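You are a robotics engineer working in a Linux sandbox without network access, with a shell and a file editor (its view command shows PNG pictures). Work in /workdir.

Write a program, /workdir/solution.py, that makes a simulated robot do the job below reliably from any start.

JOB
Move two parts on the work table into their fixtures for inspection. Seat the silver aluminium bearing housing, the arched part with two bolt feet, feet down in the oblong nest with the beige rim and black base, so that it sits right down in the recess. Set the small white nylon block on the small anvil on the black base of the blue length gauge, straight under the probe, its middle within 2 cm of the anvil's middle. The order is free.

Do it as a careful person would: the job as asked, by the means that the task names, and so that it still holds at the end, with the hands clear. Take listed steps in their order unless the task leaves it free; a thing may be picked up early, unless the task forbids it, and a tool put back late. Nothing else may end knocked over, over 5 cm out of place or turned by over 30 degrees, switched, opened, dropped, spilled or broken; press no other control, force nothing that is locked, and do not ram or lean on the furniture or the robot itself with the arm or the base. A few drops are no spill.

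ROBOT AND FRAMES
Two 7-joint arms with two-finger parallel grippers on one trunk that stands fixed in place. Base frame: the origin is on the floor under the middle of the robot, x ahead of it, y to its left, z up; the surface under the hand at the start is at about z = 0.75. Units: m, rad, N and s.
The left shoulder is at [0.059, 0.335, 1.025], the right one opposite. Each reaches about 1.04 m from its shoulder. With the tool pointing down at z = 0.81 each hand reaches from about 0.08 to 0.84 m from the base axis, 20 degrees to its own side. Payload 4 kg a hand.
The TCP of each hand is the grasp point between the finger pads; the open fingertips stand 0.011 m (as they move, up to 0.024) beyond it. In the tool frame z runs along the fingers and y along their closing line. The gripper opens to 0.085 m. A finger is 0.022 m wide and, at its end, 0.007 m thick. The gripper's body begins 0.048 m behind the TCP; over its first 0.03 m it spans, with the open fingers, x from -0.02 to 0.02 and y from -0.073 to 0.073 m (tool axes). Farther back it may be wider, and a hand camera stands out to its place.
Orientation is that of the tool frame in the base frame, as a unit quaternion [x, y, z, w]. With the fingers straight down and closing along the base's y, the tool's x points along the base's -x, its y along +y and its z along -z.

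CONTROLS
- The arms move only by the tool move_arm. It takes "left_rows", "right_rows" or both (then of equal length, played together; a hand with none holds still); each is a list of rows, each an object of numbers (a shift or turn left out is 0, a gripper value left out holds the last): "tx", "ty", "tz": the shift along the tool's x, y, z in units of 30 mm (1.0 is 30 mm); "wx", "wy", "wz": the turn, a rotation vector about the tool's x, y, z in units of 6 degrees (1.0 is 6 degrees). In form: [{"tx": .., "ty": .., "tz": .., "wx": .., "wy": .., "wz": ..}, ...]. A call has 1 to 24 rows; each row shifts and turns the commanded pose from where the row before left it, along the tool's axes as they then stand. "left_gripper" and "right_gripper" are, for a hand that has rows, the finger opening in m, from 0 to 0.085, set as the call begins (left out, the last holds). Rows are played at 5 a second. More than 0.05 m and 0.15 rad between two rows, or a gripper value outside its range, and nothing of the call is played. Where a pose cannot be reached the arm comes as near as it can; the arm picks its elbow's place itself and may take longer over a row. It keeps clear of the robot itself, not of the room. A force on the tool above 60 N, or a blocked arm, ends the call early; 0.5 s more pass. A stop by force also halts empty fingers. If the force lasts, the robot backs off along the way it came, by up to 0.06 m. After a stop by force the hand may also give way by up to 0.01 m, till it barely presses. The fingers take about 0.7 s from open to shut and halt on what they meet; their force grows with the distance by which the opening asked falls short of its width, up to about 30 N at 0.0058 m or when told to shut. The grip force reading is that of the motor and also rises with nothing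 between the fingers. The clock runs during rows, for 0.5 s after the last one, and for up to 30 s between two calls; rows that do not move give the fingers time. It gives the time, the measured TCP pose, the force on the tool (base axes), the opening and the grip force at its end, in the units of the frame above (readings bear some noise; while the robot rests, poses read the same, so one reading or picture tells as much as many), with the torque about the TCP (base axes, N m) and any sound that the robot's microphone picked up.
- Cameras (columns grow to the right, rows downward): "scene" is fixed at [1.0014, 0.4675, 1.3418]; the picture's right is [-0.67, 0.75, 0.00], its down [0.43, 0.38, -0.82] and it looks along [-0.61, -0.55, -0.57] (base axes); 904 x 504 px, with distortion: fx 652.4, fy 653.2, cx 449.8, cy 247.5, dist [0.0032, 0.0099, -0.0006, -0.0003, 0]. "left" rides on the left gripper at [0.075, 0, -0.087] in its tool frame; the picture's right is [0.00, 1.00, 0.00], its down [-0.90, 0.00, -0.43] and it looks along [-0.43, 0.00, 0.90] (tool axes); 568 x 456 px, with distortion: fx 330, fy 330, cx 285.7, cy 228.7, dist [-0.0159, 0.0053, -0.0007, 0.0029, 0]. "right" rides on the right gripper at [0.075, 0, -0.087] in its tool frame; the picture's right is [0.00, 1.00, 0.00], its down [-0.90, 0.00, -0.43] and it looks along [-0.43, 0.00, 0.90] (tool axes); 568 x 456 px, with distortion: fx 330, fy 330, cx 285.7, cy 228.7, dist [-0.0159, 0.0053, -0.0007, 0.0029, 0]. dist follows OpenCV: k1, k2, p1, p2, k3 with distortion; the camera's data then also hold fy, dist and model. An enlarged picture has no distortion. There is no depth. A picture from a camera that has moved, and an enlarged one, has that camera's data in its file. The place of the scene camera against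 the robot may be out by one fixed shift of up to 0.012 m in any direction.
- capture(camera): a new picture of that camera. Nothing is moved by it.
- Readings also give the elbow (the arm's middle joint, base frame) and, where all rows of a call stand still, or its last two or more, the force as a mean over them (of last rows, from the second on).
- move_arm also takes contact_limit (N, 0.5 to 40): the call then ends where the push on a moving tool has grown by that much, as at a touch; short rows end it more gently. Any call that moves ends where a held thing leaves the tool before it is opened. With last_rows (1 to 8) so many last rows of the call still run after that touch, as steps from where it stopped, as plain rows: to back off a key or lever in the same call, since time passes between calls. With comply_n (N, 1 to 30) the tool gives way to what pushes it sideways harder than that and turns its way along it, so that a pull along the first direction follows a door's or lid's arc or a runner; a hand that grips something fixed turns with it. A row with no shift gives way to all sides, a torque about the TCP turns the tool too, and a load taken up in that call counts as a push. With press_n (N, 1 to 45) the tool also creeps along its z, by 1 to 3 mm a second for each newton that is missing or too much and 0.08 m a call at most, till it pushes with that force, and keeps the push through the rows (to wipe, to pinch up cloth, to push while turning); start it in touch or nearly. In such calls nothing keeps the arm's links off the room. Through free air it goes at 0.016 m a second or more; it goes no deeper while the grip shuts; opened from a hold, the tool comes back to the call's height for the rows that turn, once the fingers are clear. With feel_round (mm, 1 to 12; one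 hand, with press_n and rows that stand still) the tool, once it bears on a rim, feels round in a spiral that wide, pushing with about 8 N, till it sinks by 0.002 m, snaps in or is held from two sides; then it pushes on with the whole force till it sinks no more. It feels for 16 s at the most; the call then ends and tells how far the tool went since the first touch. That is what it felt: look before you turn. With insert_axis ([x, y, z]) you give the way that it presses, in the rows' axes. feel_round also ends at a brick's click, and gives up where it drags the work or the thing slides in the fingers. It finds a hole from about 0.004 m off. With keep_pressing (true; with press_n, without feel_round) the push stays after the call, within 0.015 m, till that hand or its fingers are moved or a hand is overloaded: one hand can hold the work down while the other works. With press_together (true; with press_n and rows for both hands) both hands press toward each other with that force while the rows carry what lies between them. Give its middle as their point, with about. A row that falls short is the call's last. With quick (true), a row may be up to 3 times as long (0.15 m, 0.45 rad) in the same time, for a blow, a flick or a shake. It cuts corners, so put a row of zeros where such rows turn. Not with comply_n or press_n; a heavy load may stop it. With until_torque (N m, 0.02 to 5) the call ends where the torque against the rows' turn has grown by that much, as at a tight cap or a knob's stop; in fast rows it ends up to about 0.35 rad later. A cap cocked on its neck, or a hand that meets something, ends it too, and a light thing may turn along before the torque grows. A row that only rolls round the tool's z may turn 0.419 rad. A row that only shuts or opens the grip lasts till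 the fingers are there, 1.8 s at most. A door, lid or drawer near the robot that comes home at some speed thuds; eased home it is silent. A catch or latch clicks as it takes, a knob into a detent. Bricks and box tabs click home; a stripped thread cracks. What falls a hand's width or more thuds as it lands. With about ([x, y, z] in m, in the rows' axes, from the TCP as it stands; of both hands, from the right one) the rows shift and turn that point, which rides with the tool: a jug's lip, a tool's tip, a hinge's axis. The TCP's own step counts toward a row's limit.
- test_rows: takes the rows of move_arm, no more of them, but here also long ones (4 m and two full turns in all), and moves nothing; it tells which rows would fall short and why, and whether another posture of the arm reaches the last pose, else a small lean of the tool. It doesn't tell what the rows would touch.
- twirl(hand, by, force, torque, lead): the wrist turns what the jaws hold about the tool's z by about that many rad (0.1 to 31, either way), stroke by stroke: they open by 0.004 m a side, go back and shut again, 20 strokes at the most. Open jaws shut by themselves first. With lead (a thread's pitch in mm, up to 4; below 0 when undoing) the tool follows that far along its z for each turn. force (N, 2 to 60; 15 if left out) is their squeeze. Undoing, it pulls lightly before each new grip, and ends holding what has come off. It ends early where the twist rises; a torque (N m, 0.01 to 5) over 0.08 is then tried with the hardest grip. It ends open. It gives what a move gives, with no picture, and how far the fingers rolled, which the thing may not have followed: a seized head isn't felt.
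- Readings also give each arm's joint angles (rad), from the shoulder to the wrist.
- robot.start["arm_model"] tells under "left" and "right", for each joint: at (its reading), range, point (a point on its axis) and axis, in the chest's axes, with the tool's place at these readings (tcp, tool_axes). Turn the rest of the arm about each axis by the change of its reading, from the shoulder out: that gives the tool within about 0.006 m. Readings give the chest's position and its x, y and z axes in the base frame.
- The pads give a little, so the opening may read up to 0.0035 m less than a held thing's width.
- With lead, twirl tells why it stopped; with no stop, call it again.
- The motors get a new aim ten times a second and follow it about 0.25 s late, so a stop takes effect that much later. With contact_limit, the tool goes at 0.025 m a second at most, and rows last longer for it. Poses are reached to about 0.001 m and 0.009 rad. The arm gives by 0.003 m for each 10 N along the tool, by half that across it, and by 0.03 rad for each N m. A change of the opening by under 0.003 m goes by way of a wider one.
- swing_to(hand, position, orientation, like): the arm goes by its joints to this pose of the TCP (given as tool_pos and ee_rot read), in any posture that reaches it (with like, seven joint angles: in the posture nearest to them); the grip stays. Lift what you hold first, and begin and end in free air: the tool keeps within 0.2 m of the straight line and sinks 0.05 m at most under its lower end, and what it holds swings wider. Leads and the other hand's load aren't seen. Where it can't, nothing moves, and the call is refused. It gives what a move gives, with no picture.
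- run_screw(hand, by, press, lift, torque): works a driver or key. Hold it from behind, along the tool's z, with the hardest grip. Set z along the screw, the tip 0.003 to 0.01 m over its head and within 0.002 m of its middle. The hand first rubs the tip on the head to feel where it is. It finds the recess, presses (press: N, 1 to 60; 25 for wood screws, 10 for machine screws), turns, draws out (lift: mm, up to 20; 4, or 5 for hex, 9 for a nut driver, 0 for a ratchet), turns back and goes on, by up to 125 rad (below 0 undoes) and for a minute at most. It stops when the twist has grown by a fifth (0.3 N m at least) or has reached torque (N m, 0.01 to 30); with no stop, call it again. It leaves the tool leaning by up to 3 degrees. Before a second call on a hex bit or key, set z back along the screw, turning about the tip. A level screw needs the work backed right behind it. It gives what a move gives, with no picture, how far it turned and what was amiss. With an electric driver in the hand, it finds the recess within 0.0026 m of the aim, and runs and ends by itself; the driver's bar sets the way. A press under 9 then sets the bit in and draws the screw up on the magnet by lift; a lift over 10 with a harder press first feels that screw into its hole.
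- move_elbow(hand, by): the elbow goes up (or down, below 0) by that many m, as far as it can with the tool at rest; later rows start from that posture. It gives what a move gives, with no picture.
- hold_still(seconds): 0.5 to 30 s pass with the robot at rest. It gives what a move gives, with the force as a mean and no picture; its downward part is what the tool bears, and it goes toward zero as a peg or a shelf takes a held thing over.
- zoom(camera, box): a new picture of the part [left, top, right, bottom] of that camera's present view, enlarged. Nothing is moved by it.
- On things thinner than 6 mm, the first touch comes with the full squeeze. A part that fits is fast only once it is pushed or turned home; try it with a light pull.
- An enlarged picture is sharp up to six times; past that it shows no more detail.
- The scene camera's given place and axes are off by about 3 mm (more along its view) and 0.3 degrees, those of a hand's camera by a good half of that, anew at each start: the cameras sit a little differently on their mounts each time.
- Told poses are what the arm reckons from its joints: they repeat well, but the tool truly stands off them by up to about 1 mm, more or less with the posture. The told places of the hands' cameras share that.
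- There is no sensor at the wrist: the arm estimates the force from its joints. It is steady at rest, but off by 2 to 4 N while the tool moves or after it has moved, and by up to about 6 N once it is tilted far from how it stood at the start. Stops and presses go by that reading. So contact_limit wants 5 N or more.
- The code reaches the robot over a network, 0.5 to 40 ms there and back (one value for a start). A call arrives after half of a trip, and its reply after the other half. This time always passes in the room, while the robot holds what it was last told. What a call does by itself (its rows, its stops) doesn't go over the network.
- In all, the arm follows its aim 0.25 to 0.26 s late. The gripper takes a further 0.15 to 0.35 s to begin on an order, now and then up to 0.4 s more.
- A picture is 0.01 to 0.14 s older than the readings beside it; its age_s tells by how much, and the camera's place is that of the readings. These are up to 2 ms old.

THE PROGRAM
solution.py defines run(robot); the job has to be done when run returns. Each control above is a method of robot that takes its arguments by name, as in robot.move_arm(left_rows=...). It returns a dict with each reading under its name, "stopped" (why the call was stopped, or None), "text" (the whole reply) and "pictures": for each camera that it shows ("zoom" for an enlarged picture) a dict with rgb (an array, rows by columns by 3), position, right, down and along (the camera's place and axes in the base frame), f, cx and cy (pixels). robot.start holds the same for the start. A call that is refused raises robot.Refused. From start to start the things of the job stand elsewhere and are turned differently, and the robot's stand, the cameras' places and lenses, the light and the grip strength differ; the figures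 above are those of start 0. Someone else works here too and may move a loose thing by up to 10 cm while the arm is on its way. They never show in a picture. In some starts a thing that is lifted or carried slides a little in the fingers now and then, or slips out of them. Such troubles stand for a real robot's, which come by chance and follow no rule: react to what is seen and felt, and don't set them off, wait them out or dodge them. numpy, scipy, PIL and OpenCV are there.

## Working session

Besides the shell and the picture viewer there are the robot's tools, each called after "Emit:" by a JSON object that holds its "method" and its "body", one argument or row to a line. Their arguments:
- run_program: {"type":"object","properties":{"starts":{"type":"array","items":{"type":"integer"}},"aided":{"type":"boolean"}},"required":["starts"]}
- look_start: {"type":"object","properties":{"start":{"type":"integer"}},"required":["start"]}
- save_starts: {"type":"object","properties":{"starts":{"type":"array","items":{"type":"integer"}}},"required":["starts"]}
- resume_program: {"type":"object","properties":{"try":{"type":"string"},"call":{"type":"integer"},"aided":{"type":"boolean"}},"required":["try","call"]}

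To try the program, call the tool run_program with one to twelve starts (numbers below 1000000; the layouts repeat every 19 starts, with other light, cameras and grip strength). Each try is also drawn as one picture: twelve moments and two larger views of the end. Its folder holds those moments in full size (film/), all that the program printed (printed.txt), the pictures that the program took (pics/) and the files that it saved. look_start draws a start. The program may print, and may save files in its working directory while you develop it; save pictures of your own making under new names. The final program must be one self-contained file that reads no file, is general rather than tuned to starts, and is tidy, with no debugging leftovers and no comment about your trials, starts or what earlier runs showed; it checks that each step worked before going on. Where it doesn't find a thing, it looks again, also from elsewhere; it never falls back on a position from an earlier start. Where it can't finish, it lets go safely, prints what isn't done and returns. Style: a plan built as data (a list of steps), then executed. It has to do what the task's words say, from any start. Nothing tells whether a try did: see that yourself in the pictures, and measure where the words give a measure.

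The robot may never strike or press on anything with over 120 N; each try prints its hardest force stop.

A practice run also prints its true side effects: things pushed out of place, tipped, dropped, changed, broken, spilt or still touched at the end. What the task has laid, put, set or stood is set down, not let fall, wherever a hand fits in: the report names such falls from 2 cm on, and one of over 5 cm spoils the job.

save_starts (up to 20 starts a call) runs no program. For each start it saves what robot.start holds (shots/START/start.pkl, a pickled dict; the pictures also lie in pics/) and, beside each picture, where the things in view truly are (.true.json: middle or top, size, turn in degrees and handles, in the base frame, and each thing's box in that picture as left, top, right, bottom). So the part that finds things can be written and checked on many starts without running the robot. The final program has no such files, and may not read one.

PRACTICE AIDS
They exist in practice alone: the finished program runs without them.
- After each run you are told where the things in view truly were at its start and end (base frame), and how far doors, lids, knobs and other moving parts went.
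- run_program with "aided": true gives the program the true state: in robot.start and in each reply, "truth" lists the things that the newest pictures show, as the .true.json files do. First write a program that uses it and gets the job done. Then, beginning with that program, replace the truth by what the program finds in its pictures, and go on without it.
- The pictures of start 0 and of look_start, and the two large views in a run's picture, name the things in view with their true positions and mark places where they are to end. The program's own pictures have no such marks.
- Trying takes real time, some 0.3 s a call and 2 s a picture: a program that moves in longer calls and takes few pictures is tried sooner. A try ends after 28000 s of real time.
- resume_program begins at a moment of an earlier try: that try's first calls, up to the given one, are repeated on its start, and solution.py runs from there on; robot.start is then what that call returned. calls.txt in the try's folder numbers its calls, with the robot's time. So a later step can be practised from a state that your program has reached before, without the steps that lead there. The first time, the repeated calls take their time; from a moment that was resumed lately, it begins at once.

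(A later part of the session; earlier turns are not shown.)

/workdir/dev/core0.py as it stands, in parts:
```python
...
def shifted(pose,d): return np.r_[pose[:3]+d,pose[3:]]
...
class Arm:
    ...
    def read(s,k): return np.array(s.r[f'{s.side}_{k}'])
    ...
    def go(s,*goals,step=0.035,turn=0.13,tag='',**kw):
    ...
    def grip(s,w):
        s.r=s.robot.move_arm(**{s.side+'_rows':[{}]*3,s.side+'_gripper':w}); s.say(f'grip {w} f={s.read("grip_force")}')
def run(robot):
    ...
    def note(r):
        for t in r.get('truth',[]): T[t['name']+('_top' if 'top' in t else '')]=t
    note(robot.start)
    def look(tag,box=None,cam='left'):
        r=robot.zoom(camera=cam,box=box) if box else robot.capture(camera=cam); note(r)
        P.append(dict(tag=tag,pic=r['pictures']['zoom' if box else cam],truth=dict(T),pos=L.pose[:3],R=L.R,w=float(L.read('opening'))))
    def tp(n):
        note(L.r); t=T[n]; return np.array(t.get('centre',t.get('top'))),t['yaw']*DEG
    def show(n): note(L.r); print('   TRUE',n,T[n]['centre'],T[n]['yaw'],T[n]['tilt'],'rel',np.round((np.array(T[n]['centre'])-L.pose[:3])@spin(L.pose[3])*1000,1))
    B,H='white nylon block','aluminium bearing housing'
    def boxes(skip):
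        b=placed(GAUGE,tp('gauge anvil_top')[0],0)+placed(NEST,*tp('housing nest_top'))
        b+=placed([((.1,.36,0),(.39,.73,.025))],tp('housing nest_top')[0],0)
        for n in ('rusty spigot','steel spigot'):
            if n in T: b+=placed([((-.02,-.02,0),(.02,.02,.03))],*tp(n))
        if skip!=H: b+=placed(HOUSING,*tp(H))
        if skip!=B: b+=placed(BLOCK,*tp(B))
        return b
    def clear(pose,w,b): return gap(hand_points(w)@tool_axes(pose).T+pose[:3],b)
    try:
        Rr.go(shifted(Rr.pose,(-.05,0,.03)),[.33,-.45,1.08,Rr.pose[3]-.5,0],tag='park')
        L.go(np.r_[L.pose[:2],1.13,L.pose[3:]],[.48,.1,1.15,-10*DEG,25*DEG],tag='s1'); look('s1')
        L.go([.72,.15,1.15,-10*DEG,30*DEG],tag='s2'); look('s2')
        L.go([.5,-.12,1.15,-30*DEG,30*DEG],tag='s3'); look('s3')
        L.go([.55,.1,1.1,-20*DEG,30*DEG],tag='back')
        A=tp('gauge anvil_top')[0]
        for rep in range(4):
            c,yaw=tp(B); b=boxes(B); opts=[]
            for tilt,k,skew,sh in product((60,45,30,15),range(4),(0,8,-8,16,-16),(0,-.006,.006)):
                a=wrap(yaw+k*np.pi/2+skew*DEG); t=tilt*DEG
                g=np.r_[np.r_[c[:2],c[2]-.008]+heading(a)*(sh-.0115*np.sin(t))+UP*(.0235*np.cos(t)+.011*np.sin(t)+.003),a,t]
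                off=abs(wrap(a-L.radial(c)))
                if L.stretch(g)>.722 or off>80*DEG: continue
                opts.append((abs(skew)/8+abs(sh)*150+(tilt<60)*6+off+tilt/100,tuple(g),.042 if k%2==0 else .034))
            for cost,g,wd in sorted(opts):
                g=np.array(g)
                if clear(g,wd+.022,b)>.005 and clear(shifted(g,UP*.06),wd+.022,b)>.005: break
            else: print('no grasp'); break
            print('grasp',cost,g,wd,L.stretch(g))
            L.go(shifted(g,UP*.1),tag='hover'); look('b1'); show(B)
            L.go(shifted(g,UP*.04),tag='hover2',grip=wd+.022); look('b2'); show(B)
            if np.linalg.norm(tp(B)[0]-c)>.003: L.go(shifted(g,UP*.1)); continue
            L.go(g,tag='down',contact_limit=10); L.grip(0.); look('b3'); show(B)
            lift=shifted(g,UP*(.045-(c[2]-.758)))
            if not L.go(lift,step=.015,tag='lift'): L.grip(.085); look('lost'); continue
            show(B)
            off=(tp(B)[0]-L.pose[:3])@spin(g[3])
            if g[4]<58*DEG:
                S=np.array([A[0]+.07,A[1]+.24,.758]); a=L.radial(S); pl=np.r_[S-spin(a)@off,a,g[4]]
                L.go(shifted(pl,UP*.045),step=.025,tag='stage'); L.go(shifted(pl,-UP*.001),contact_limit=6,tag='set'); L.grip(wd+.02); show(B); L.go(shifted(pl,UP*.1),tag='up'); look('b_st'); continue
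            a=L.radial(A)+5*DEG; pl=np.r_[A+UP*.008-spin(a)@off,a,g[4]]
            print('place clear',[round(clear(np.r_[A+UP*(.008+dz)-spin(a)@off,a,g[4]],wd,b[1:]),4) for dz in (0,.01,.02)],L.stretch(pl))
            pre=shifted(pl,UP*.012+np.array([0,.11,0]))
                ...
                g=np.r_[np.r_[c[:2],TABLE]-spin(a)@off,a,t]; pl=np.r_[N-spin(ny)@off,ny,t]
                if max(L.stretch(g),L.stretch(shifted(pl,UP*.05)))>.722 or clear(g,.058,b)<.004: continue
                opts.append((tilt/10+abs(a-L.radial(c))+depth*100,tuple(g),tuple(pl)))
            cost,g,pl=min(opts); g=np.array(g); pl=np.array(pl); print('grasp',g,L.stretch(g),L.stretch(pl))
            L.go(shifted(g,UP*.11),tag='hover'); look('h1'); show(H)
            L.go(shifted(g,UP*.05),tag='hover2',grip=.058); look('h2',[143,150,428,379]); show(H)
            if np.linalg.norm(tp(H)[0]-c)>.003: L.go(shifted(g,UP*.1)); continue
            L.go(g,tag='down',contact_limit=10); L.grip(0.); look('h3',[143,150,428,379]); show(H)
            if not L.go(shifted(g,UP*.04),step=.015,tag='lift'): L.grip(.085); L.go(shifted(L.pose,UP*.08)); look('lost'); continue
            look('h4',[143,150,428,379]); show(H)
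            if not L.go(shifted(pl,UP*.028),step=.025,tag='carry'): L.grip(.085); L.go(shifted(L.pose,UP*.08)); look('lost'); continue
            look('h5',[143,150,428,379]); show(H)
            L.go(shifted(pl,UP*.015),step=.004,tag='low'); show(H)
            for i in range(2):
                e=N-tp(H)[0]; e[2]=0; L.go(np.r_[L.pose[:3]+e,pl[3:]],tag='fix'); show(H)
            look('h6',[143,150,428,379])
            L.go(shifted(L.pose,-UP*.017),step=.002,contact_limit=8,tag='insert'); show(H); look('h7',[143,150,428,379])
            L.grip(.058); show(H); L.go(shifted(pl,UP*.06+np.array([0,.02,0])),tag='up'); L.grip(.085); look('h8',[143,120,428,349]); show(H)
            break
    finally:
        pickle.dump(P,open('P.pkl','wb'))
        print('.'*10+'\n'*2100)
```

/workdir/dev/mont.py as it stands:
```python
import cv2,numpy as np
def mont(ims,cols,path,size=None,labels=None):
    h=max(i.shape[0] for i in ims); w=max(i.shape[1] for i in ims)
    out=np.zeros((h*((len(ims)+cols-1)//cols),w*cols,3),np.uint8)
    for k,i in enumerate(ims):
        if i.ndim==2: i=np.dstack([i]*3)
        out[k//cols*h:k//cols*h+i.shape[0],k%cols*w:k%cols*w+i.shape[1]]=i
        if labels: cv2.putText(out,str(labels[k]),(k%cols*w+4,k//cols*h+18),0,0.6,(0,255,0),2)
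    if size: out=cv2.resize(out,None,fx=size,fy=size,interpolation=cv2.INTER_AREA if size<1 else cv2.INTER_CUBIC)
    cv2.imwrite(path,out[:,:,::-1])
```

```bash
cd /workdir; grep -v '^$' runs/003_start16/printed.txt | sed 's/aluminium bearing //; s/white nylon //; s/  */ /g' | grep -v TRUE | cut -c1-200
```

```text
2.2 r park -> [ 0.33 -0.45 1.08] [151. 0.] err [ 0. -0.5 0. ] [-0.1 -0.1] q [-1.6 0.6 -1.9 1.8 0.6 1.6 2.3] el 1.3699 F [-0.3 0.8 0.3] w 0.0852 
9.0 l s1 -> [0.48 0.1 1.15] [-10. 25.] err [-0.1 0.1 0. ] [-0. 0.2] q [ 0.5 0.1 -0.2 1.5 0.2 1.1 -0.5] el 1.443 F [-0.6 0. -1.2] w 0.0852 
11.6 l s2 -> [0.72 0.15 1.15] [-10. 30.] err [ 0.7 0.7 -1.3] [ 0. -0.1] q [ 0.2 0.6 -0.1 0.9 0.1 1.2 -0.2] el 1.3839 F [ 0.1 0.7 -1.6] w 0.0852 
14.3 l s3 -> [ 0.5 -0.12 1.15] [-30. 30.] err [-1.4 -0.5 -0.5] [ 0.2 -0.2] q [ 0.8 0.4 -0.2 1.1 0.3 1.1 -0.5] el 1.4091 F [-0.7 -0.4 -0.4] w 0.0852 
16.6 l back -> [0.55 0.1 1.1 ] [-20. 30.] err [1.5 0.8 1.1] [-0.3 0. ] q [ 0.4 0.2 -0.1 1.6 0.1 0.8 -0.2] el 1.4372 F [-0.6 0.2 -1.2] w 0.0852 
grasp 1.9714592871856795 [0.945 0.0048 0.7743 0.0175 1.0472] 0.034 0.707871211660278
20.2 l hover -> [0.945 0.005 0.874] [ 1. 60.] err [-0. -0.8 -0.7] [ 0.1 -0.3] q [ 0.6 1.3 0.6 0.6 0.2 0.4 -1. ] el 1.124 F [-0.4 0.4 -2.6] w 0.0852 
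21.4 l hover2 -> [0.945 0.005 0.814] [ 1. 60.] err [ 0.3 -0.2 0.2] [-0.2 0.1] q [ 0.7 1.4 0.6 0.6 0.2 0.3 -1. ] el 1.083 F [ 0.1 2. -2.6] w 0.0564 
23.7 l down -> [0.945 0.005 0.774] [ 1. 60.] err [-0. 0.8 0.1] [0.2 0.1] q [ 0.7 1.5 0.7 0.6 0.2 0.3 -1.1] el 1.049 F [-0.6 1.9 -2.3] w 0.0564 
25.3 l grip 0.0 f=25.0 q [ 0.7 1.5 0.7 0.6 0.2 0.3 -1.1] el 1.049 F [-0.8 2.1 -2.2] w 0.034 
26.8 l lift -> [0.945 0.005 0.819] [ 1. 60.] err [-0.1 -0.1 -0.4] [0.3 0. ] q [ 0.7 1.4 0.6 0.6 0.2 0.3 -1. ] el 1.0841 F [ 0. 2.6 -2.9] w 0.034 
place clear [np.float64(0.0118), np.float64(0.0118), np.float64(0.0118)] 0.6568807325249126
31.0 l pre -> [ 0.642 -0.269 0.821] [-46. 60.] err [-2. 1.9 -1. ] [-0.7 -0.1] q [ 1.1 1.1 0.6 1.4 0.5 -0.5 -0.9] el 1.197 F [-1. -0.3 -2.8] w 0.034 
36.2 l in -> [ 0.642 -0.379 0.821] [-46. 60.] err [1.4 0.1 0.7] [0.1 0.2] q [ 1.1 1.3 0.4 1. 0.5 -0.1 -0.9] el 1.1529 F [-0.7 -0.2 -2.3] w 0.034 
38.0 l set -> [ 0.642 -0.379 0.808] [-46. 60.] err [-0.3 -0.3 1. ] [0.3 0.2] q [ 1.1 1.3 0.4 1. 0.5 -0.1 -0.9] el 1.1432 F [-0.3 0. -0.1] w 0.034 
39.5 l grip 0.054000000000000006 f=0.0 q [ 1.1 1.3 0.4 1. 0.5 -0.1 -0.9] el 1.1441 F [-1.8 0.5 -2.3] w 0.054 
40.9 l out -> [ 0.614 -0.35 0.829] [-46. 60.] err [-0. -0.5 0.4] [0.1 0. ] q [ 1.2 1.2 0.5 1.2 0.5 -0.3 -1. ] el 1.1781 F [-1.7 -0.4 -1.3] w 0.054 
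42.0 l out -> [ 0.579 -0.314 0.859] [-46. 60.] err [ 0.3 0.6 -1.6] [ 0. -0.2] q [ 1.3 1.1 0.6 1.4 0.4 -0.4 -0.9] el 1.222 F [-0.4 0.1 -3.7] w 0.0848 
43.8 l out -> [ 0.503 -0.235 0.959] [-46. 60.] err [-0.6 0.3 0.2] [0. 0.1] q [ 1.4 0.7 0.7 1.8 0.4 -0.4 -0.8] el 1.331 F [-1.9 -0.6 -1.9] w 0.0848 
grasp [ 0.5851 0.1458 0.7958 -0.4014 0.3491] 0.4559071506211301 0.6892524221804415
47.0 l hover -> [0.585 0.146 0.906] [-23. 20.] err [ 0.8 -0.3 -0.4] [0.1 0. ] q [-0. 0.6 -0.6 1.7 0.5 0.6 -0.3] el 1.3779 F [-1.3 -0.6 -2. ] w 0.0848 
48.1 l hover2 -> [0.585 0.146 0.846] [-23. 20.] err [-0.6 0.2 0.2] [-0.4 -0.2] q [ 0. 0.7 -0.5 1.8 0.6 0.5 -0.4] el 1.358 F [ 0. -0.6 -0.5] w 0.058 
50.9 l down -> [0.585 0.146 0.796] [-23. 20.] err [ 1.1 -0.6 0.4] [-0. 0.] q [ 0.1 0.7 -0.3 1.8 0.7 0.3 -0.5] el 1.3358 F [-0.8 0.2 -0.5] w 0.058 
52.6 l grip 0.0 f=25.1 q [ 0.1 0.7 -0.3 1.8 0.7 0.3 -0.5] el 1.337 F [-1.6 0.7 -0.4] w 0.036 
54.0 l lift -> [0.585 0.146 0.836] [-23. 20.] err [-0.4 0.5 -0.5] [0. 0.1] q [ 0. 0.7 -0.4 1.8 0.6 0.4 -0.5] el 1.354 F [-0.3 0.1 -3.8] w 0.036 
57.8 l carry -> [ 0.58 -0.218 0.836] [-90. 20.] err [ 0.8 -0.1 -1. ] [0.1 0.1] q [ 0.5 1.3 -0.9 0.7 0.7 1.1 0.6] el 1.161 F [-0.8 -1.5 -3.9] w 0.036 
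59.1 l low -> [ 0.58 -0.218 0.823] [-90. 20.] err [0.2 0.3 0.5] [ 0.2 -0.3] q [ 0.5 1.3 -0.9 0.7 0.7 1.1 0.6] el 1.156 F [-1.4 -1.5 -3.4] w 0.036 
60.1 l fix -> [ 0.579 -0.221 0.823] [-90. 20.] err [ 0.2 -0.7 -0.3] [0.1 0.1] q [ 0.5 1.3 -0.9 0.7 0.7 1.1 0.6] el 1.1551 F [-1.3 -0.8 -4.1] w 0.036 
61.0 l fix -> [ 0.579 -0.22 0.823] [-90. 20.] err [0. 0.7 0.3] [0.1 0. ] q [ 0.5 1.3 -0.9 0.7 0.7 1.1 0.6] el 1.1581 F [-1.2 -1.5 -3.5] w 0.036 
63.3 l insert -> [ 0.579 -0.22 0.806] [-90. 20.] err [0.1 0.4 9.3] [-0.1 0.2] q [ 0.5 1.3 -0.9 0.7 0.7 1.1 0.6] el 1.153 F [-0.1 0.2 -3. ] w 0.036 {'stopped': "stopped in row 9 (left hand): the force 
64.9 l grip 0.058 f=0.1 q [ 0.5 1.3 -0.9 0.7 0.7 1.1 0.6] el 1.1532 F [-1.2 -0.9 -0.8] w 0.0584 
66.0 l up -> [ 0.58 -0.198 0.868] [-90. 20.] err [-0.4 -0.3 -0. ] [-0.1 -0.1] q [ 0.4 1.2 -0.9 0.7 0.6 1.2 0.6] el 1.1891 F [-1.6 -1. -1.5] w 0.0584 
67.7 l grip 0.085 f=0.0 q [ 0.4 1.2 -0.9 0.7 0.6 1.2 0.6] el 1.1891 F [-1.1 -0.3 -0.9] w 0.0852 
..........
```

```bash
cd /workdir; grep -v '^$' runs/003_start0/printed.txt | sed 's/aluminium bearing //; s/white nylon //; s/  */ /g' | sed -E 's/ q \[[^]]*\] el [0-9.]+//' | cut -c1-200 | sed -n '113,$p'; for s in 3 16; do grep -v '^$' runs/003_start$s/printed.txt | sed 's/aluminium bearing //; s/white nylon //; s/  */ /g' | sed -E 's/ q \[[^]]*\] el [0-9.]+//' | tail -17 | cut -c1-330|head -12; done; cd dev; python3 -c "
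from mont import *
import pickle
P=pickle.load(open('../runs/003_start16/P.pkl','rb'))
print([p['tag'] for p in P])
mont([p['pic']['rgb'] for p in P[:9]],3,'a.png',labels=[p['tag'] for p in P[:9]])
mont([p['pic']['rgb'] for p in P[9:]],3,'b.png',labels=[p['tag'] for p in P[9:]])
"
```

```text
 TRUE housing [0.576, 0.021, 0.814] 75.0 0 rel [ 2. -0. -34.4]
136.6 l carry -> [ 0.58 -0.118 0.849] [-90. 20.] err [ 0.2 -0.5 -0. ] [0.2 0.3] F [-0.4 0.7 1.6] w 0.0 {'stopped': 'stopped in row 7 (left hand): the held thing left the tool; the commanded pose is no
139.5 l grip 0.085 f=0.0 F [-0.3 1.4 0.2] w 0.0852 
140.8 l -> [ 0.58 -0.118 0.93 ] [-90. 20.] err [-0.5 0.3 -0.3] [0. 0.] F [1.6 2.7 1.8] w 0.0852 
..........
 TRUE housing [0.739, 0.146, 0.814] 151.0 1 rel [ 2.4 0.2 -21.7]
58.4 l carry -> [ 0.68 -0.118 0.836] [-90. 20.] err [1.9 0.1 1.4] [0.3 0.2] F [ 1.5 3.1 -2.1] w 0.0359 
 TRUE housing [0.682, -0.12, 0.816] 91.0 1 rel [ 2.2 0.1 -21.2]
60.7 l low -> [ 0.68 -0.118 0.823] [-90. 20.] err [ 0.1 0.3 -0.9] [-0.1 -0.2] F [ 1.8 0.4 -3.3] w 0.0359 
 TRUE housing [0.68, -0.12, 0.801] 90.0 0 rel [ 2.4 -0.1 -20.9]
61.6 l fix -> [ 0.68 -0.118 0.822] [-90. 20.] err [-0.1 0. -0.2] [-0.1 -0.2] F [ 1.9 0.7 -3.4] w 0.0359 
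 TRUE housing [0.68, -0.12, 0.8] 90.0 0 rel [ 2.4 0. -21.7]
62.5 l fix -> [ 0.68 -0.118 0.822] [-90. 20.] err [0. 0. 0.3] [0. 0.4] F [ 0.2 0.1 -1.5] w 0.0359 
 TRUE housing [0.68, -0.12, 0.801] 90.0 1 rel [ 2.4 -0. -21. ]
65.1 l insert -> [ 0.68 -0.118 0.805] [-90. 20.] err [ 0. -0.1 3.4] [-0.1 -0.2] F [0.3 0.5 2.9] w 0.0359 
 TRUE housing [0.68, -0.12, 0.787] 90.0 0 rel [ 2.3 0. -21.4]
67.5 l grip 0.058 f=0.1 F [0.7 0.3 1.9] w 0.0585 
 TRUE housing [0.586, 0.146, 0.814] 157.0 0 rel [ 1.3 0.2 -21.3]
57.8 l carry -> [ 0.58 -0.218 0.836] [-90. 20.] err [ 0.8 -0.1 -1. ] [0.1 0.1] F [-0.8 -1.5 -3.9] w 0.036 
 TRUE housing [0.582, -0.218, 0.813] 90.0 0 rel [ 0. 1.2 -21.8]
59.1 l low -> [ 0.58 -0.218 0.823] [-90. 20.] err [0.2 0.3 0.5] [ 0.2 -0.3] F [-1.4 -1.5 -3.4] w 0.036 
 TRUE housing [0.581, -0.217, 0.802] 90.0 0 rel [ -0.6 0.8 -21.3]
60.1 l fix -> [ 0.579 -0.221 0.823] [-90. 20.] err [ 0.2 -0.7 -0.3] [0.1 0.1] F [-1.3 -0.8 -4.1] w 0.036 
 TRUE housing [0.58, -0.221, 0.802] 90.0 0 rel [ -0.3 0.6 -21. ]
61.0 l fix -> [ 0.579 -0.22 0.823] [-90. 20.] err [0. 0.7 0.3] [0.1 0. ] F [-1.2 -1.5 -3.5] w 0.036 
 TRUE housing [0.58, -0.22, 0.802] 90.0 1 rel [ 0.4 0.6 -21.3]
63.3 l insert -> [ 0.579 -0.22 0.806] [-90. 20.] err [0.1 0.4 9.3] [-0.1 0.2] F [-0.1 0.2 -3. ] w 0.036 {'stopped': "stopped in row 9 (left hand): the force on the tool changed by as much as was asked; the commanded pose now lies on the row's line, as far along as the tool got", 'stopped in row 9 (left hand)': "the force on the 
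 TRUE housing [0.58, -0.22, 0.794] 90.0 3 rel [ 0.8 0.5 -21.6]
64.9 l grip 0.058 f=0.1 F [-1.2 -0.9 -0.8] w 0.0584 
['s1', 's2', 's3', 'b1', 'b2', 'b3', 'b4', 'b5', 'b6', 'h1', 'h2', 'h3', 'h4', 'h5', 'h6', 'h7', 'h8']
```

View /workdir/dev/a.png

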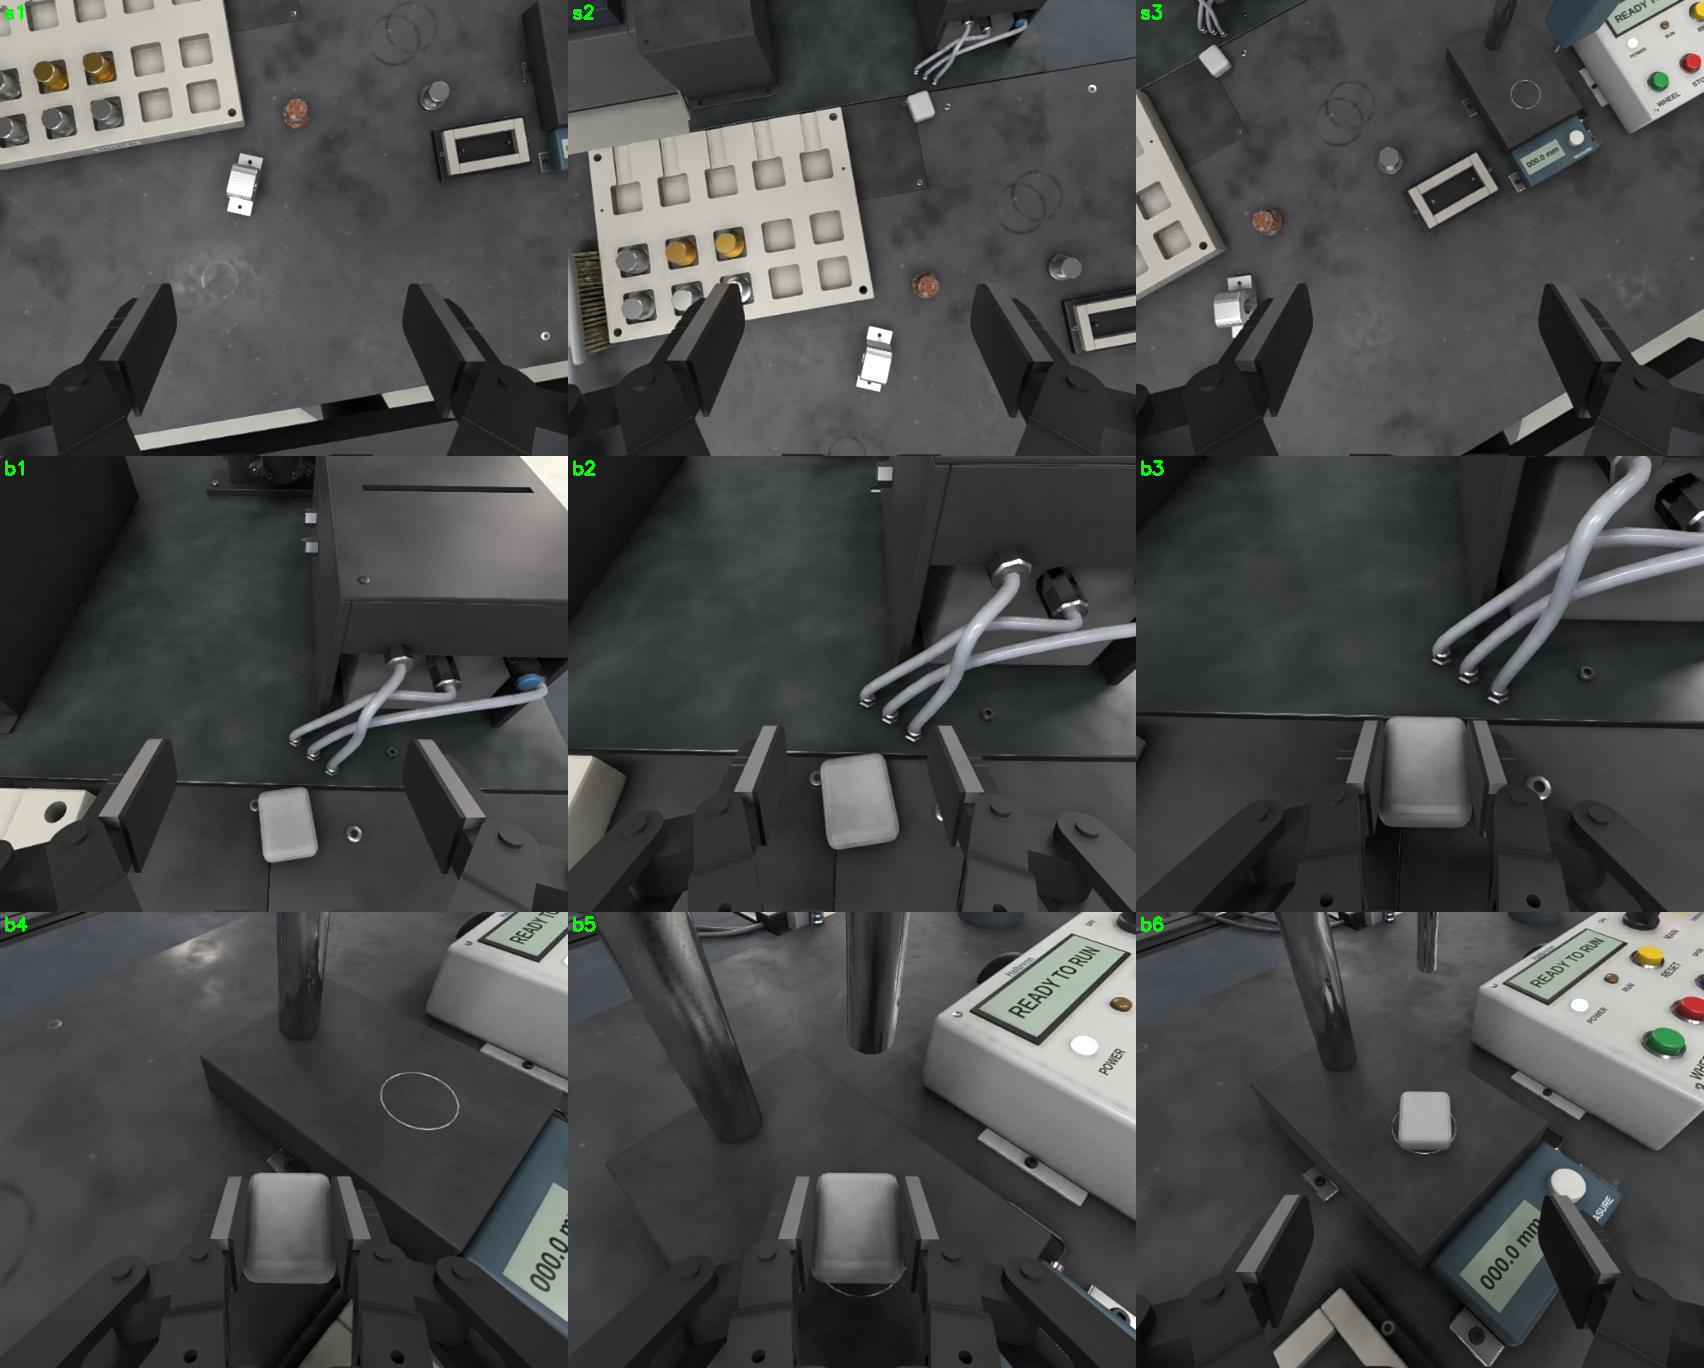

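View /workdir/dev/b.png

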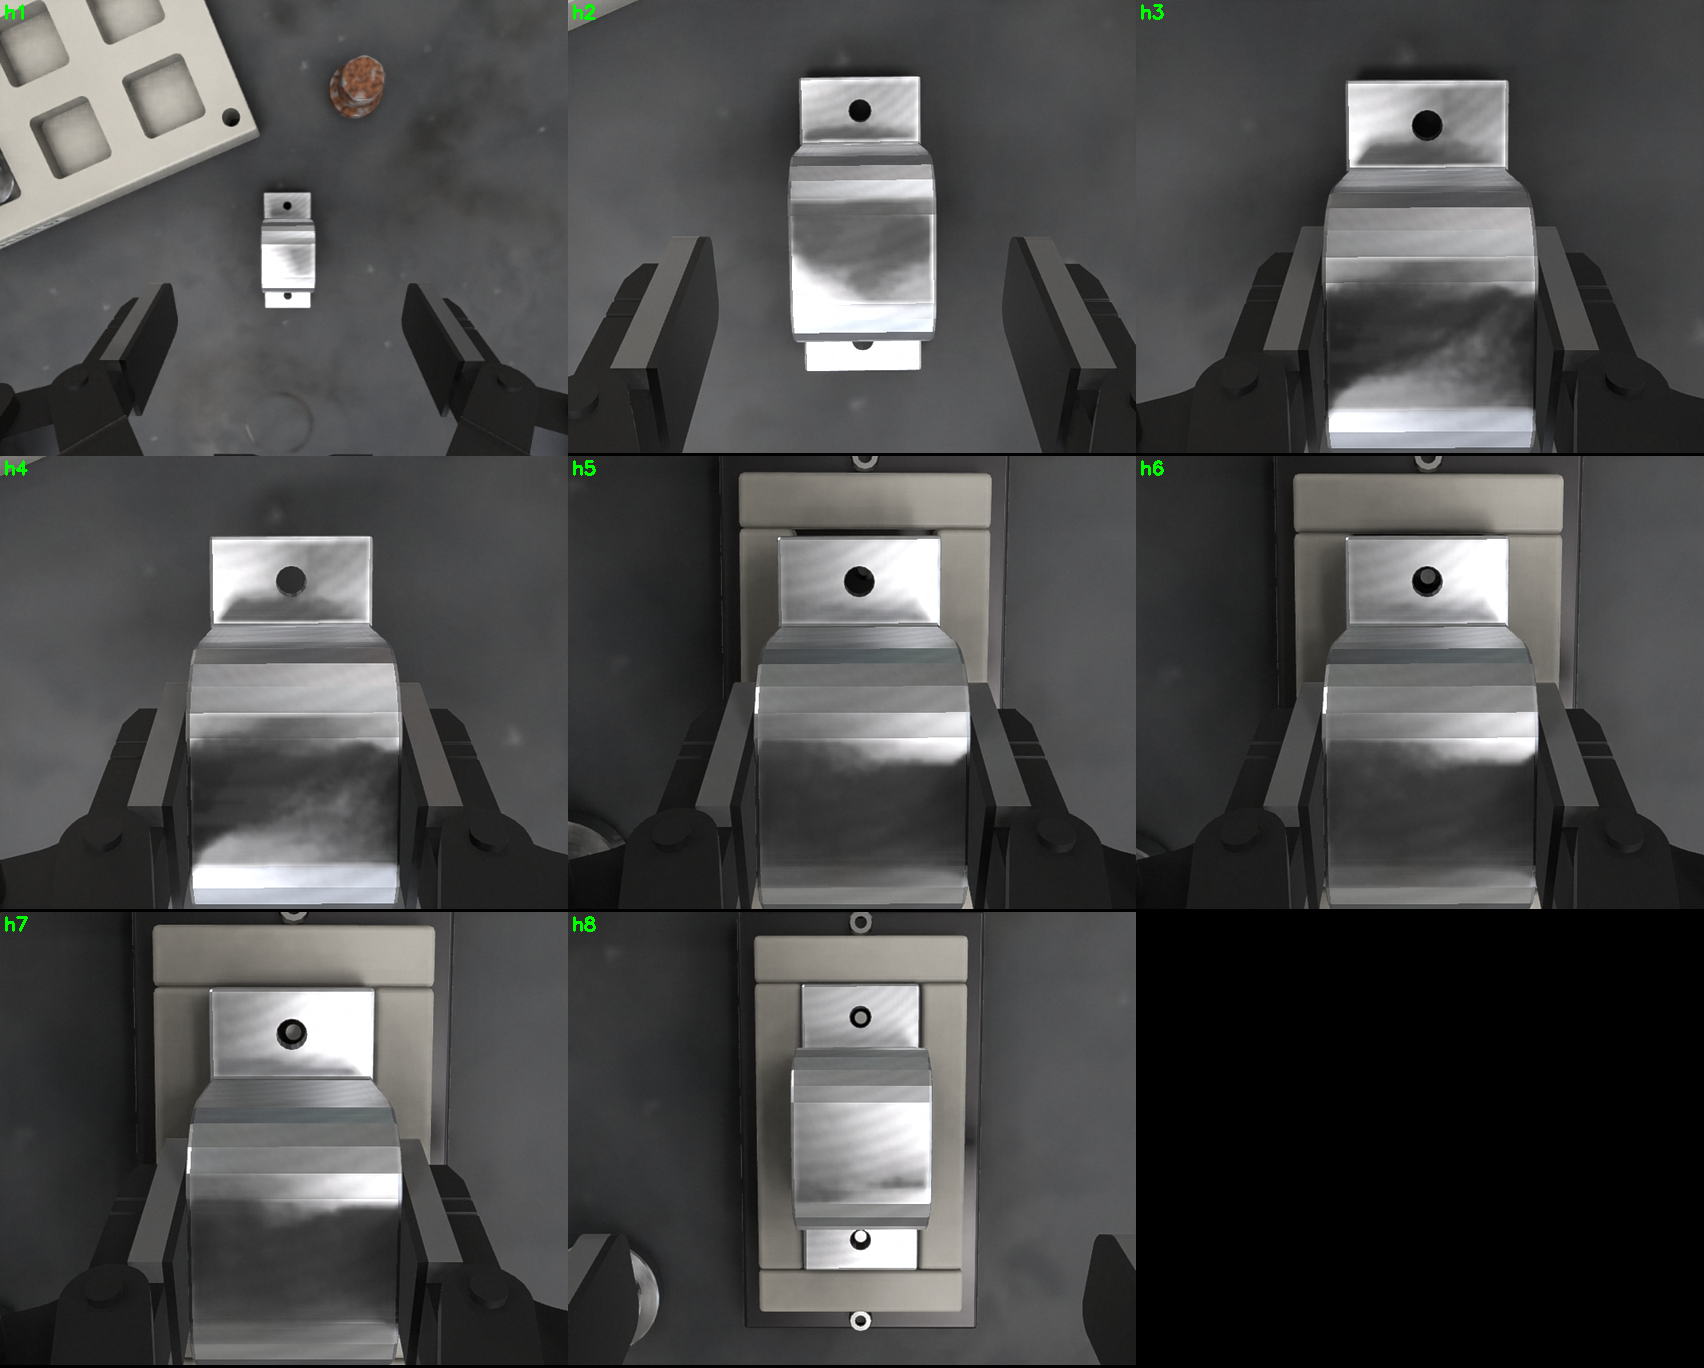

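```bash
cd /workdir/dev; python3 - <<'E'
s=open('core0.py').read()
s=s.replace("""[.48,.1,1.15,-10*DEG,25*DEG],tag='s1')""","""[.56,.24,1.15,-10*DEG,30*DEG],tag='s1')""")
s=s.replace("[.72,.15,1.15,-10*DEG,30*DEG]","[.72,.06,1.15,-15*DEG,35*DEG]")
s=s.replace("for rep in range(4):\n            c,yaw=tp(B)","for rep in range(9):\n            c,yaw=tp(B)").replace("for rep in range(4):\n            c,yaw=tp(H)","for rep in range(9):\n            c,yaw=tp(H)")
s=s.replace("if not L.go(lift,step=.015,tag='lift'): L.grip(.085)","if not L.go(lift,step=.015,tag='lift') or L.read('opening')<.028: L.grip(.085)")
s=s.replace("if not L.go(shifted(g,UP*.04),step=.015,tag='lift'):","if not L.go(shifted(g,UP*.04),step=.015,tag='lift') or L.read('opening')<.028:")
s=s.replace("for t in r.get('truth',[]): T[","for t in r.get('truth',[]):\n            if 'spigot' in t['name'] and t['centre'][2]>.775: continue\n            T[")
s=s.replace("print('.'*10+'\\n'*2100)","print(('.'*60+'\\n')*6)")
open('core0.py','w').write(s)
E
cp core0.py ../solution.py
```

```text
(no output)
```

Emit:
{"method": "run_program", "body": {
  "starts": [1,2,5,6,9,11,14,15,17,18],
  "aided": true
}}

```text
start 1: the program ran to its end; ended at 73 s after 48 calls; force stops 0; side effects: none; picture: runs/004_start1/film.png
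truly, at the start (base frame, m): aluminium bearing housing middle [0.578, 0.251, 0.775], turned 76.0 degrees; housing nest top [0.63, -0.02, 0.762], turned -90.0 degrees; housing nest middle [0.63, -0.02, 0.761], turned -90.0 degrees; white nylon block middle [0.909, 0.265, 0.758], turned -147.0 degrees; gauge anvil top [0.7, -0.185, 0.785], turned -90.0 degrees; gauge probe middle [0.7, -0.185, 0.975], slid to 0.0 (shut 0.0, open 0.11); white measure button middle [0.606, -0.22, 0.776], slid to -0.0 (shut 0.0, open 0.004); green wheel button middle [0.615, -0.345, 0.814], slid to -0.0 (shut 0.0, open 0.004); steel spigot middle [0.595, 0.14, 0.765], turned -90.0 degrees; rusty spigot middle [0.605, 0.35, 0.765], turned -90.0 degrees; red stop button middle [0.615, -0.4, 0.814], slid to -0.0 (shut 0.0, open 0.004); blue cycle button middle [0.615, -0.455, 0.814], slid to -0.0 (shut 0.0, open 0.004); yellow reset button middle [0.674, -0.455, 0.814], slid to -0.0 (shut 0.0, open 0.004); hatch switch middle [0.615, -0.525, 0.822], turned to 0.0 degrees (shut 0.0, open 90.0)
truly, at the end (base frame, m): aluminium bearing housing middle [0.63, -0.02, 0.787], turned -90.0 degrees; housing nest top [0.63, -0.02, 0.762], turned -90.0 degrees; housing nest middle [0.63, -0.02, 0.761], turned -90.0 degrees; white nylon block middle [0.701, -0.185, 0.793], turned 146.0 degrees; gauge anvil top [0.7, -0.185, 0.785], turned -90.0 degrees; steel spigot middle [0.595, 0.14, 0.765], turned -90.0 degrees; gauge probe middle [0.7, -0.185, 0.975], slid to 0.0 (shut 0.0, open 0.11); white measure button middle [0.606, -0.22, 0.776], slid to -0.0 (shut 0.0, open 0.004); green wheel button middle [0.615, -0.345, 0.814], slid to -0.0 (shut 0.0, open 0.004); rusty spigot middle [0.605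, 0.35, 0.765], turned -90.0 degrees; blue cycle button middle [0.615, -0.455, 0.814], slid to -0.0 (shut 0.0, open 0.004); hatch switch middle [0.615, -0.525, 0.822], turned to 0.0 degrees (shut 0.0, open 90.0); chuck switch middle [0.615, -0.605, 0.822], turned to 0.0 degrees (shut 0.0, open 90.0); yellow reset button middle [0.674, -0.455, 0.814], slid to -0.0 (shut 0.0, open 0.004)
truly, parts that move: gauge probe slides from 0 (shut) to 110 (open) mm: 0 at the start, 0 to 0 on the way, 0 at the end; white measure button slides from 0 (shut) to 4 (open) mm: -0 at the start, -0 to -0 on the way, -0 at the end; green wheel button slides from 0 (shut) to 4 (open) mm: -0 at the start, -0 to -0 on the way, -0 at the end; red stop button slides from 0 (shut) to 4 (open) mm: -0 at the start, -0 to -0 on the way, -0 at the end; blue cycle button slides from 0 (shut) to 4 (open) mm: -0 at the start, -0 to -0 on the way, -0 at the end; yellow reset button slides from 0 (shut) to 4 (open) mm: -0 at the start, -0 to -0 on the way, -0 at the end; hatch switch turns from 0 (shut) to 90 (open) degrees: 0 at the start, 0 to 0 on the way, 0 at the end; chuck switch turns from 0 (shut) to 90 (open) degrees: 0 at the start, 0 to 0 on the way, 0 at the end
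 F [-0.1  0.1  0.3] w 0.0359 
   TRUE aluminium bearing housing [0.578, 0.251, 0.775] 76.0 0 rel [  1.7   0.3 -21.1]
56.4 l lift -> [0.578 0.249 0.836] [76. 20.] err [-0.1 -0.2  0.6] [-0.  -0.1] q [ 0.7  0.8  0.6  1.6 -0.1  0.9 -1.5] el 1.3108 F [-1.3 -0.4 -3.3] w 0.0359 
   TRUE aluminium bearing housing [0.578, 0.25, 0.815] 76.0 1 rel [  1.3  -0.3 -21.4]
61.7 l carry -> [ 0.63  -0.018  0.836] [-90.  20.] err [-1.  -0.2 -1.2] [-0.2  0.3] q [ 0.1  1.1 -0.7  1.1  0.3  1.   1. ] el 1.236 F [-0.9  0.5 -0.7] w 0.0359 
   TRUE aluminium bearing housing [0.628, -0.021, 0.814] -90.0 0 rel [  2.9  -1.  -20.6]
63.1 l low -> [ 0.63  -0.018  0.823] [-90.  20.] err [ 0.1  0.  -0. ] [ 0.4 -0.2] q [ 0.1  1.1 -0.7  1.1  0.3  1.   0.9] el 1.2311 F [-0.9  0.7  0.4] w 0.0359 
   TRUE aluminium bearing housing [0.63, -0.021, 0.802] -90.0 1 rel [  3.1  -0.1 -20.8]
64.0 l fix -> [ 0.63  -0.017  0.823] [-90.  20.] err [ 0.  -0.1  0.6] [-0.3 -0.3] q [ 0.1  1.1 -0.7  1.1  0.3  1.   1. ] el 1.2309 F [ 0.4  0.1 -1. ] w 0.0359 
   TRUE aluminium bearing housing [0.629, -0.02, 0.803] -90.0 1 rel [  3.   -1.1 -20.4]
65.0 l fix -> [ 0.631 -0.017  0.823] [-90.  20.] err [ 0.1 -0.4  0.3] [-0.1  0.3] q [ 0.1  1.1 -0.7  1.1  0.3  0.9  1. ] el 1.2319 F [ 0.5  0.9 -1.2] w 0.0359 
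   TRUE aluminium bearing housing [0.631, -0.02, 0.803] -90.0 0 rel [  2.6  -0.2 -20.7]
67.5 l insert -> [ 0.631 -0.017  0.807] [-90.  20.] err [-0.3  0.4  0.8] [-0.1  0. ] q [ 0.1  1.1 -0.7  1.1  0.3  0.9  1. ] el 1.2221 F [-0.6  0.3  3.9] w 0.0359 
   TRUE aluminium bearing housing [0.63, -0.02, 0.787] -90.0 0 rel [  3.   -0.9 -20.5]
69.8 l grip 0.058 f=0.1 q [ 0.1  1.1 -0.7  1.1  0.3  0.9  1. ] el 1.2221 F [0.  1.1 1.8] w 0.0589 
   TRUE aluminium bearing housing [0.63, -0.02, 0.787] -90.0 0 rel [  3.2  -0.9 -20.5]
70.9 l up -> [0.63  0.002 0.868] [-90.  20.] err [-0.4 -0.2 -1.5] [ 0.3 -0.2] q [ 0.1  1.  -0.7  1.1  0.3  1.   1. ] el 1.2571 F [-0.2  0.8  1.8] w 0.0589 
72.6 l grip 0.085 f=0.0 q [ 0.1  1.  -0.7  1.1  0.3  1.   1. ] el 1.257 F [-0.3  0.9  1.8] w 0.0853 
   TRUE aluminium bearing housing [0.63, -0.02, 0.787] -90.0 0 rel [ 21.9   0.4 -79.3]
............................................................
............................................................
............................................................
............................................................
............................................................
............................................................

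start 2: the program ran to its end; ended at 69 s after 53 calls; force stops 0; side effects: none; picture: runs/004_start2/film.png
truly, at the start (base frame, m): aluminium bearing housing middle [0.515, 0.031, 0.775], turned 79.0 degrees; housing nest top [0.58, -0.12, 0.762], turned -90.0 degrees; housing nest middle [0.58, -0.12, 0.761], turned -90.0 degrees; white nylon block middle [0.922, 0.072, 0.758], turned 77.0 degrees; gauge anvil top [0.65, -0.285, 0.785], turned -90.0 degrees; gauge probe middle [0.65, -0.285, 0.975], slid to 0.0 (shut 0.0, open 0.11); green wheel button middle [0.565, -0.445, 0.814], slid to -0.0 (shut 0.0, open 0.004); white measure button middle [0.556, -0.32, 0.776], slid to -0.0 (shut 0.0, open 0.004); red stop button middle [0.565, -0.5, 0.814], slid to -0.0 (shut 0.0, open 0.004); rusty spigot middle [0.68, 0.088, 0.765], turned -90.0 degrees; blue cycle button middle [0.565, -0.555, 0.814], slid to -0.0 (shut 0.0, open 0.004); steel spigot middle [0.722, 0.363, 0.783], turned -90.0 degrees; yellow reset button middle [0.624, -0.555, 0.814], slid to -0.0 (shut 0.0, open 0.004); hatch switch middle [0.565, -0.625, 0.822], turned to 0.0 degrees (shut 0.0, open 90.0); steel spigot middle [0.722, 0.435, 0.783], turned -90.0 degrees; steel spigot middle [0.67, -0.122, 0.765], turned -90.0 degrees
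truly, at the end (base frame, m): aluminium bearing housing middle [0.58, -0.12, 0.787], turned 90.0 degrees; housing nest top [0.58, -0.12, 0.762], turned -90.0 degrees; housing nest middle [0.58, -0.12, 0.761], turned -90.0 degrees; white nylon block middle [0.651, -0.285, 0.793], turned 49.0 degrees; gauge anvil top [0.65, -0.285, 0.785], turned -90.0 degrees; steel spigot middle [0.67, -0.122, 0.765], turned -90.0 degrees; gauge probe middle [0.65, -0.285, 0.975], slid to 0.0 (shut 0.0, open 0.11); rusty spigot middle [0.68, 0.088, 0.765], turned -90.0 degrees; white measure button middle [0.556, -0.32, 0.776], slid to -0.0 (shut 0.0, open 0.004); green wheel button middle [0.565, -0.445, 0.814], slid to -0.0 (shut 0.0, open 0.004); red stop button middle [0.565, -0.5, 0.814], slid to -0.0 (shut 0.0, open 0.004); blue cycle button middle [0.565, -0.555, 0.814], slid to -0.0 (shut 0.0, open 0.004); hatch switch middle [0.565, -0.625, 0.822], turned to 0.0 degrees (shut 0.0, open 90.0); yellow reset button middle [0.624, -0.555, 0.814], slid to -0.0 (shut 0.0, open 0.004); chuck switch middle [0.565, -0.705, 0.822], turned to 0.0 degrees (shut 0.0, open 90.0)
truly, parts that move: gauge probe slides from 0 (shut) to 110 (open) mm: 0 at the start, 0 to 0 on the way, 0 at the end; green wheel button slides from 0 (shut) to 4 (open) mm: -0 at the start, -0 to -0 on the way, -0 at the end; white measure button slides from 0 (shut) to 4 (open) mm: -0 at the start, -0 to -0 on the way, -0 at the end; red stop button slides from 0 (shut) to 4 (open) mm: -0 at the start, -0 to -0 on the way, -0 at the end; blue cycle button slides from 0 (shut) to 4 (open) mm: -0 at the start, -0 to -0 on the way, -0 at the end; yellow reset button slides from 0 (shut) to 4 (open) mm: -0 at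 the start, -0 to -0 on the way, -0 at the end; hatch switch turns from 0 (shut) to 90 (open) degrees: 0 at the start, 0 to 0 on the way, 0 at the end; chuck switch turns from 0 (shut) to 90 (open) degrees: 0 at the start, 0 to 0 on the way, 0 at the end
 [  1.5  -0.3 -21.3]
59.6 l carry -> [ 0.58  -0.118  0.836] [-90.  20.] err [ 0.7 -0.6 -0.6] [ 0.3 -0.1] q [ 0.2  1.2 -1.1  1.1  0.9  1.1  0.5] el 1.1769 F [-0.5  1.5 -2.7] w 0.0358 
   TRUE aluminium bearing housing [0.581, -0.12, 0.814] 91.0 0 rel [  1.5   0.3 -21.2]
61.2 l low -> [ 0.58  -0.118  0.823] [-90.  20.] err [-0.3 -0.1  0.2] [-0.   0.1] q [ 0.2  1.2 -1.1  1.1  0.9  1.1  0.5] el 1.1689 F [ 0.5  0.  -1.3] w 0.0358 
   TRUE aluminium bearing housing [0.579, -0.12, 0.802] 90.0 1 rel [  2.   -0.7 -21. ]
62.1 l fix -> [ 0.581 -0.118  0.823] [-90.  20.] err [-0.2  0.1 -0.5] [-0.   0.1] q [ 0.2  1.2 -1.1  1.1  0.9  1.1  0.5] el 1.1681 F [-1.4  0.2 -0.6] w 0.0358 
   TRUE aluminium bearing housing [0.58, -0.12, 0.801] 90.0 1 rel [  2.1  -0.5 -21.5]
63.1 l fix -> [ 0.58  -0.118  0.822] [-90.  20.] err [-0.1 -0.1  0.3] [-0.1 -0.1] q [ 0.2  1.2 -1.1  1.1  0.9  1.1  0.5] el 1.1701 F [-1.3  0.1 -2.8] w 0.0358 
   TRUE aluminium bearing housing [0.58, -0.12, 0.802] 90.0 0 rel [  2.   -0.4 -20.8]
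64.7 l insert -> [ 0.58  -0.118  0.806] [-90.  20.] err [ 0.5 -0.1 12.3] [0.2 0.2] q [ 0.2  1.2 -1.1  1.1  0.9  1.1  0.5] el 1.1678 F [-0.3  1.1 -0.5] w 0.0358 {'stopped': "stopped in row 5 (left hand): the force on the tool changed by as much as was asked; the commanded pose now lies on the row's line, as far along as the tool got", 'stopped in row 5 (left hand)': "the force on the tool changed by as much as was asked; the commanded pose now lies on the row's line, as far along as the tool got"}
   TRUE aluminium bearing housing [0.581, -0.12, 0.797] 90.0 0 rel [  1.9   0.1 -21.1]
66.2 l grip 0.058 f=0.1 q [ 0.2  1.2 -1.1  1.1  0.9  1.1  0.5] el 1.1678 F [ 0.1 -0.4  0.9] w 0.0582 
   TRUE aluminium bearing housing [0.58, -0.12, 0.787] 90.0 0 rel [  1.9  -0.8 -31.1]
67.4 l up -> [ 0.58  -0.098  0.868] [-90.  20.] err [-0.3  0.   0.1] [-0.1  0. ] q [ 0.1  1.2 -1.2  1.1  0.8  1.1  0.5] el 1.1989 F [ 0.6  0.7 -0.7] w 0.0582 
69.1 l grip 0.085 f=0.0 q [ 0.1  1.2 -1.2  1.1  0.8  1.1  0.5] el 1.1981 F [ 0.5  1.3 -0.9] w 0.0851 
   TRUE aluminium bearing housing [0.58, -0.12, 0.787] 90.0 0 rel [ 21.9   0.5 -80.9]
............................................................
............................................................
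............................................................
............................................................
............................................................
............................................................

start 5: the program ran to its end; ended at 68 s after 48 calls; force stops 0; side effects: none; picture: runs/004_start5/film.png
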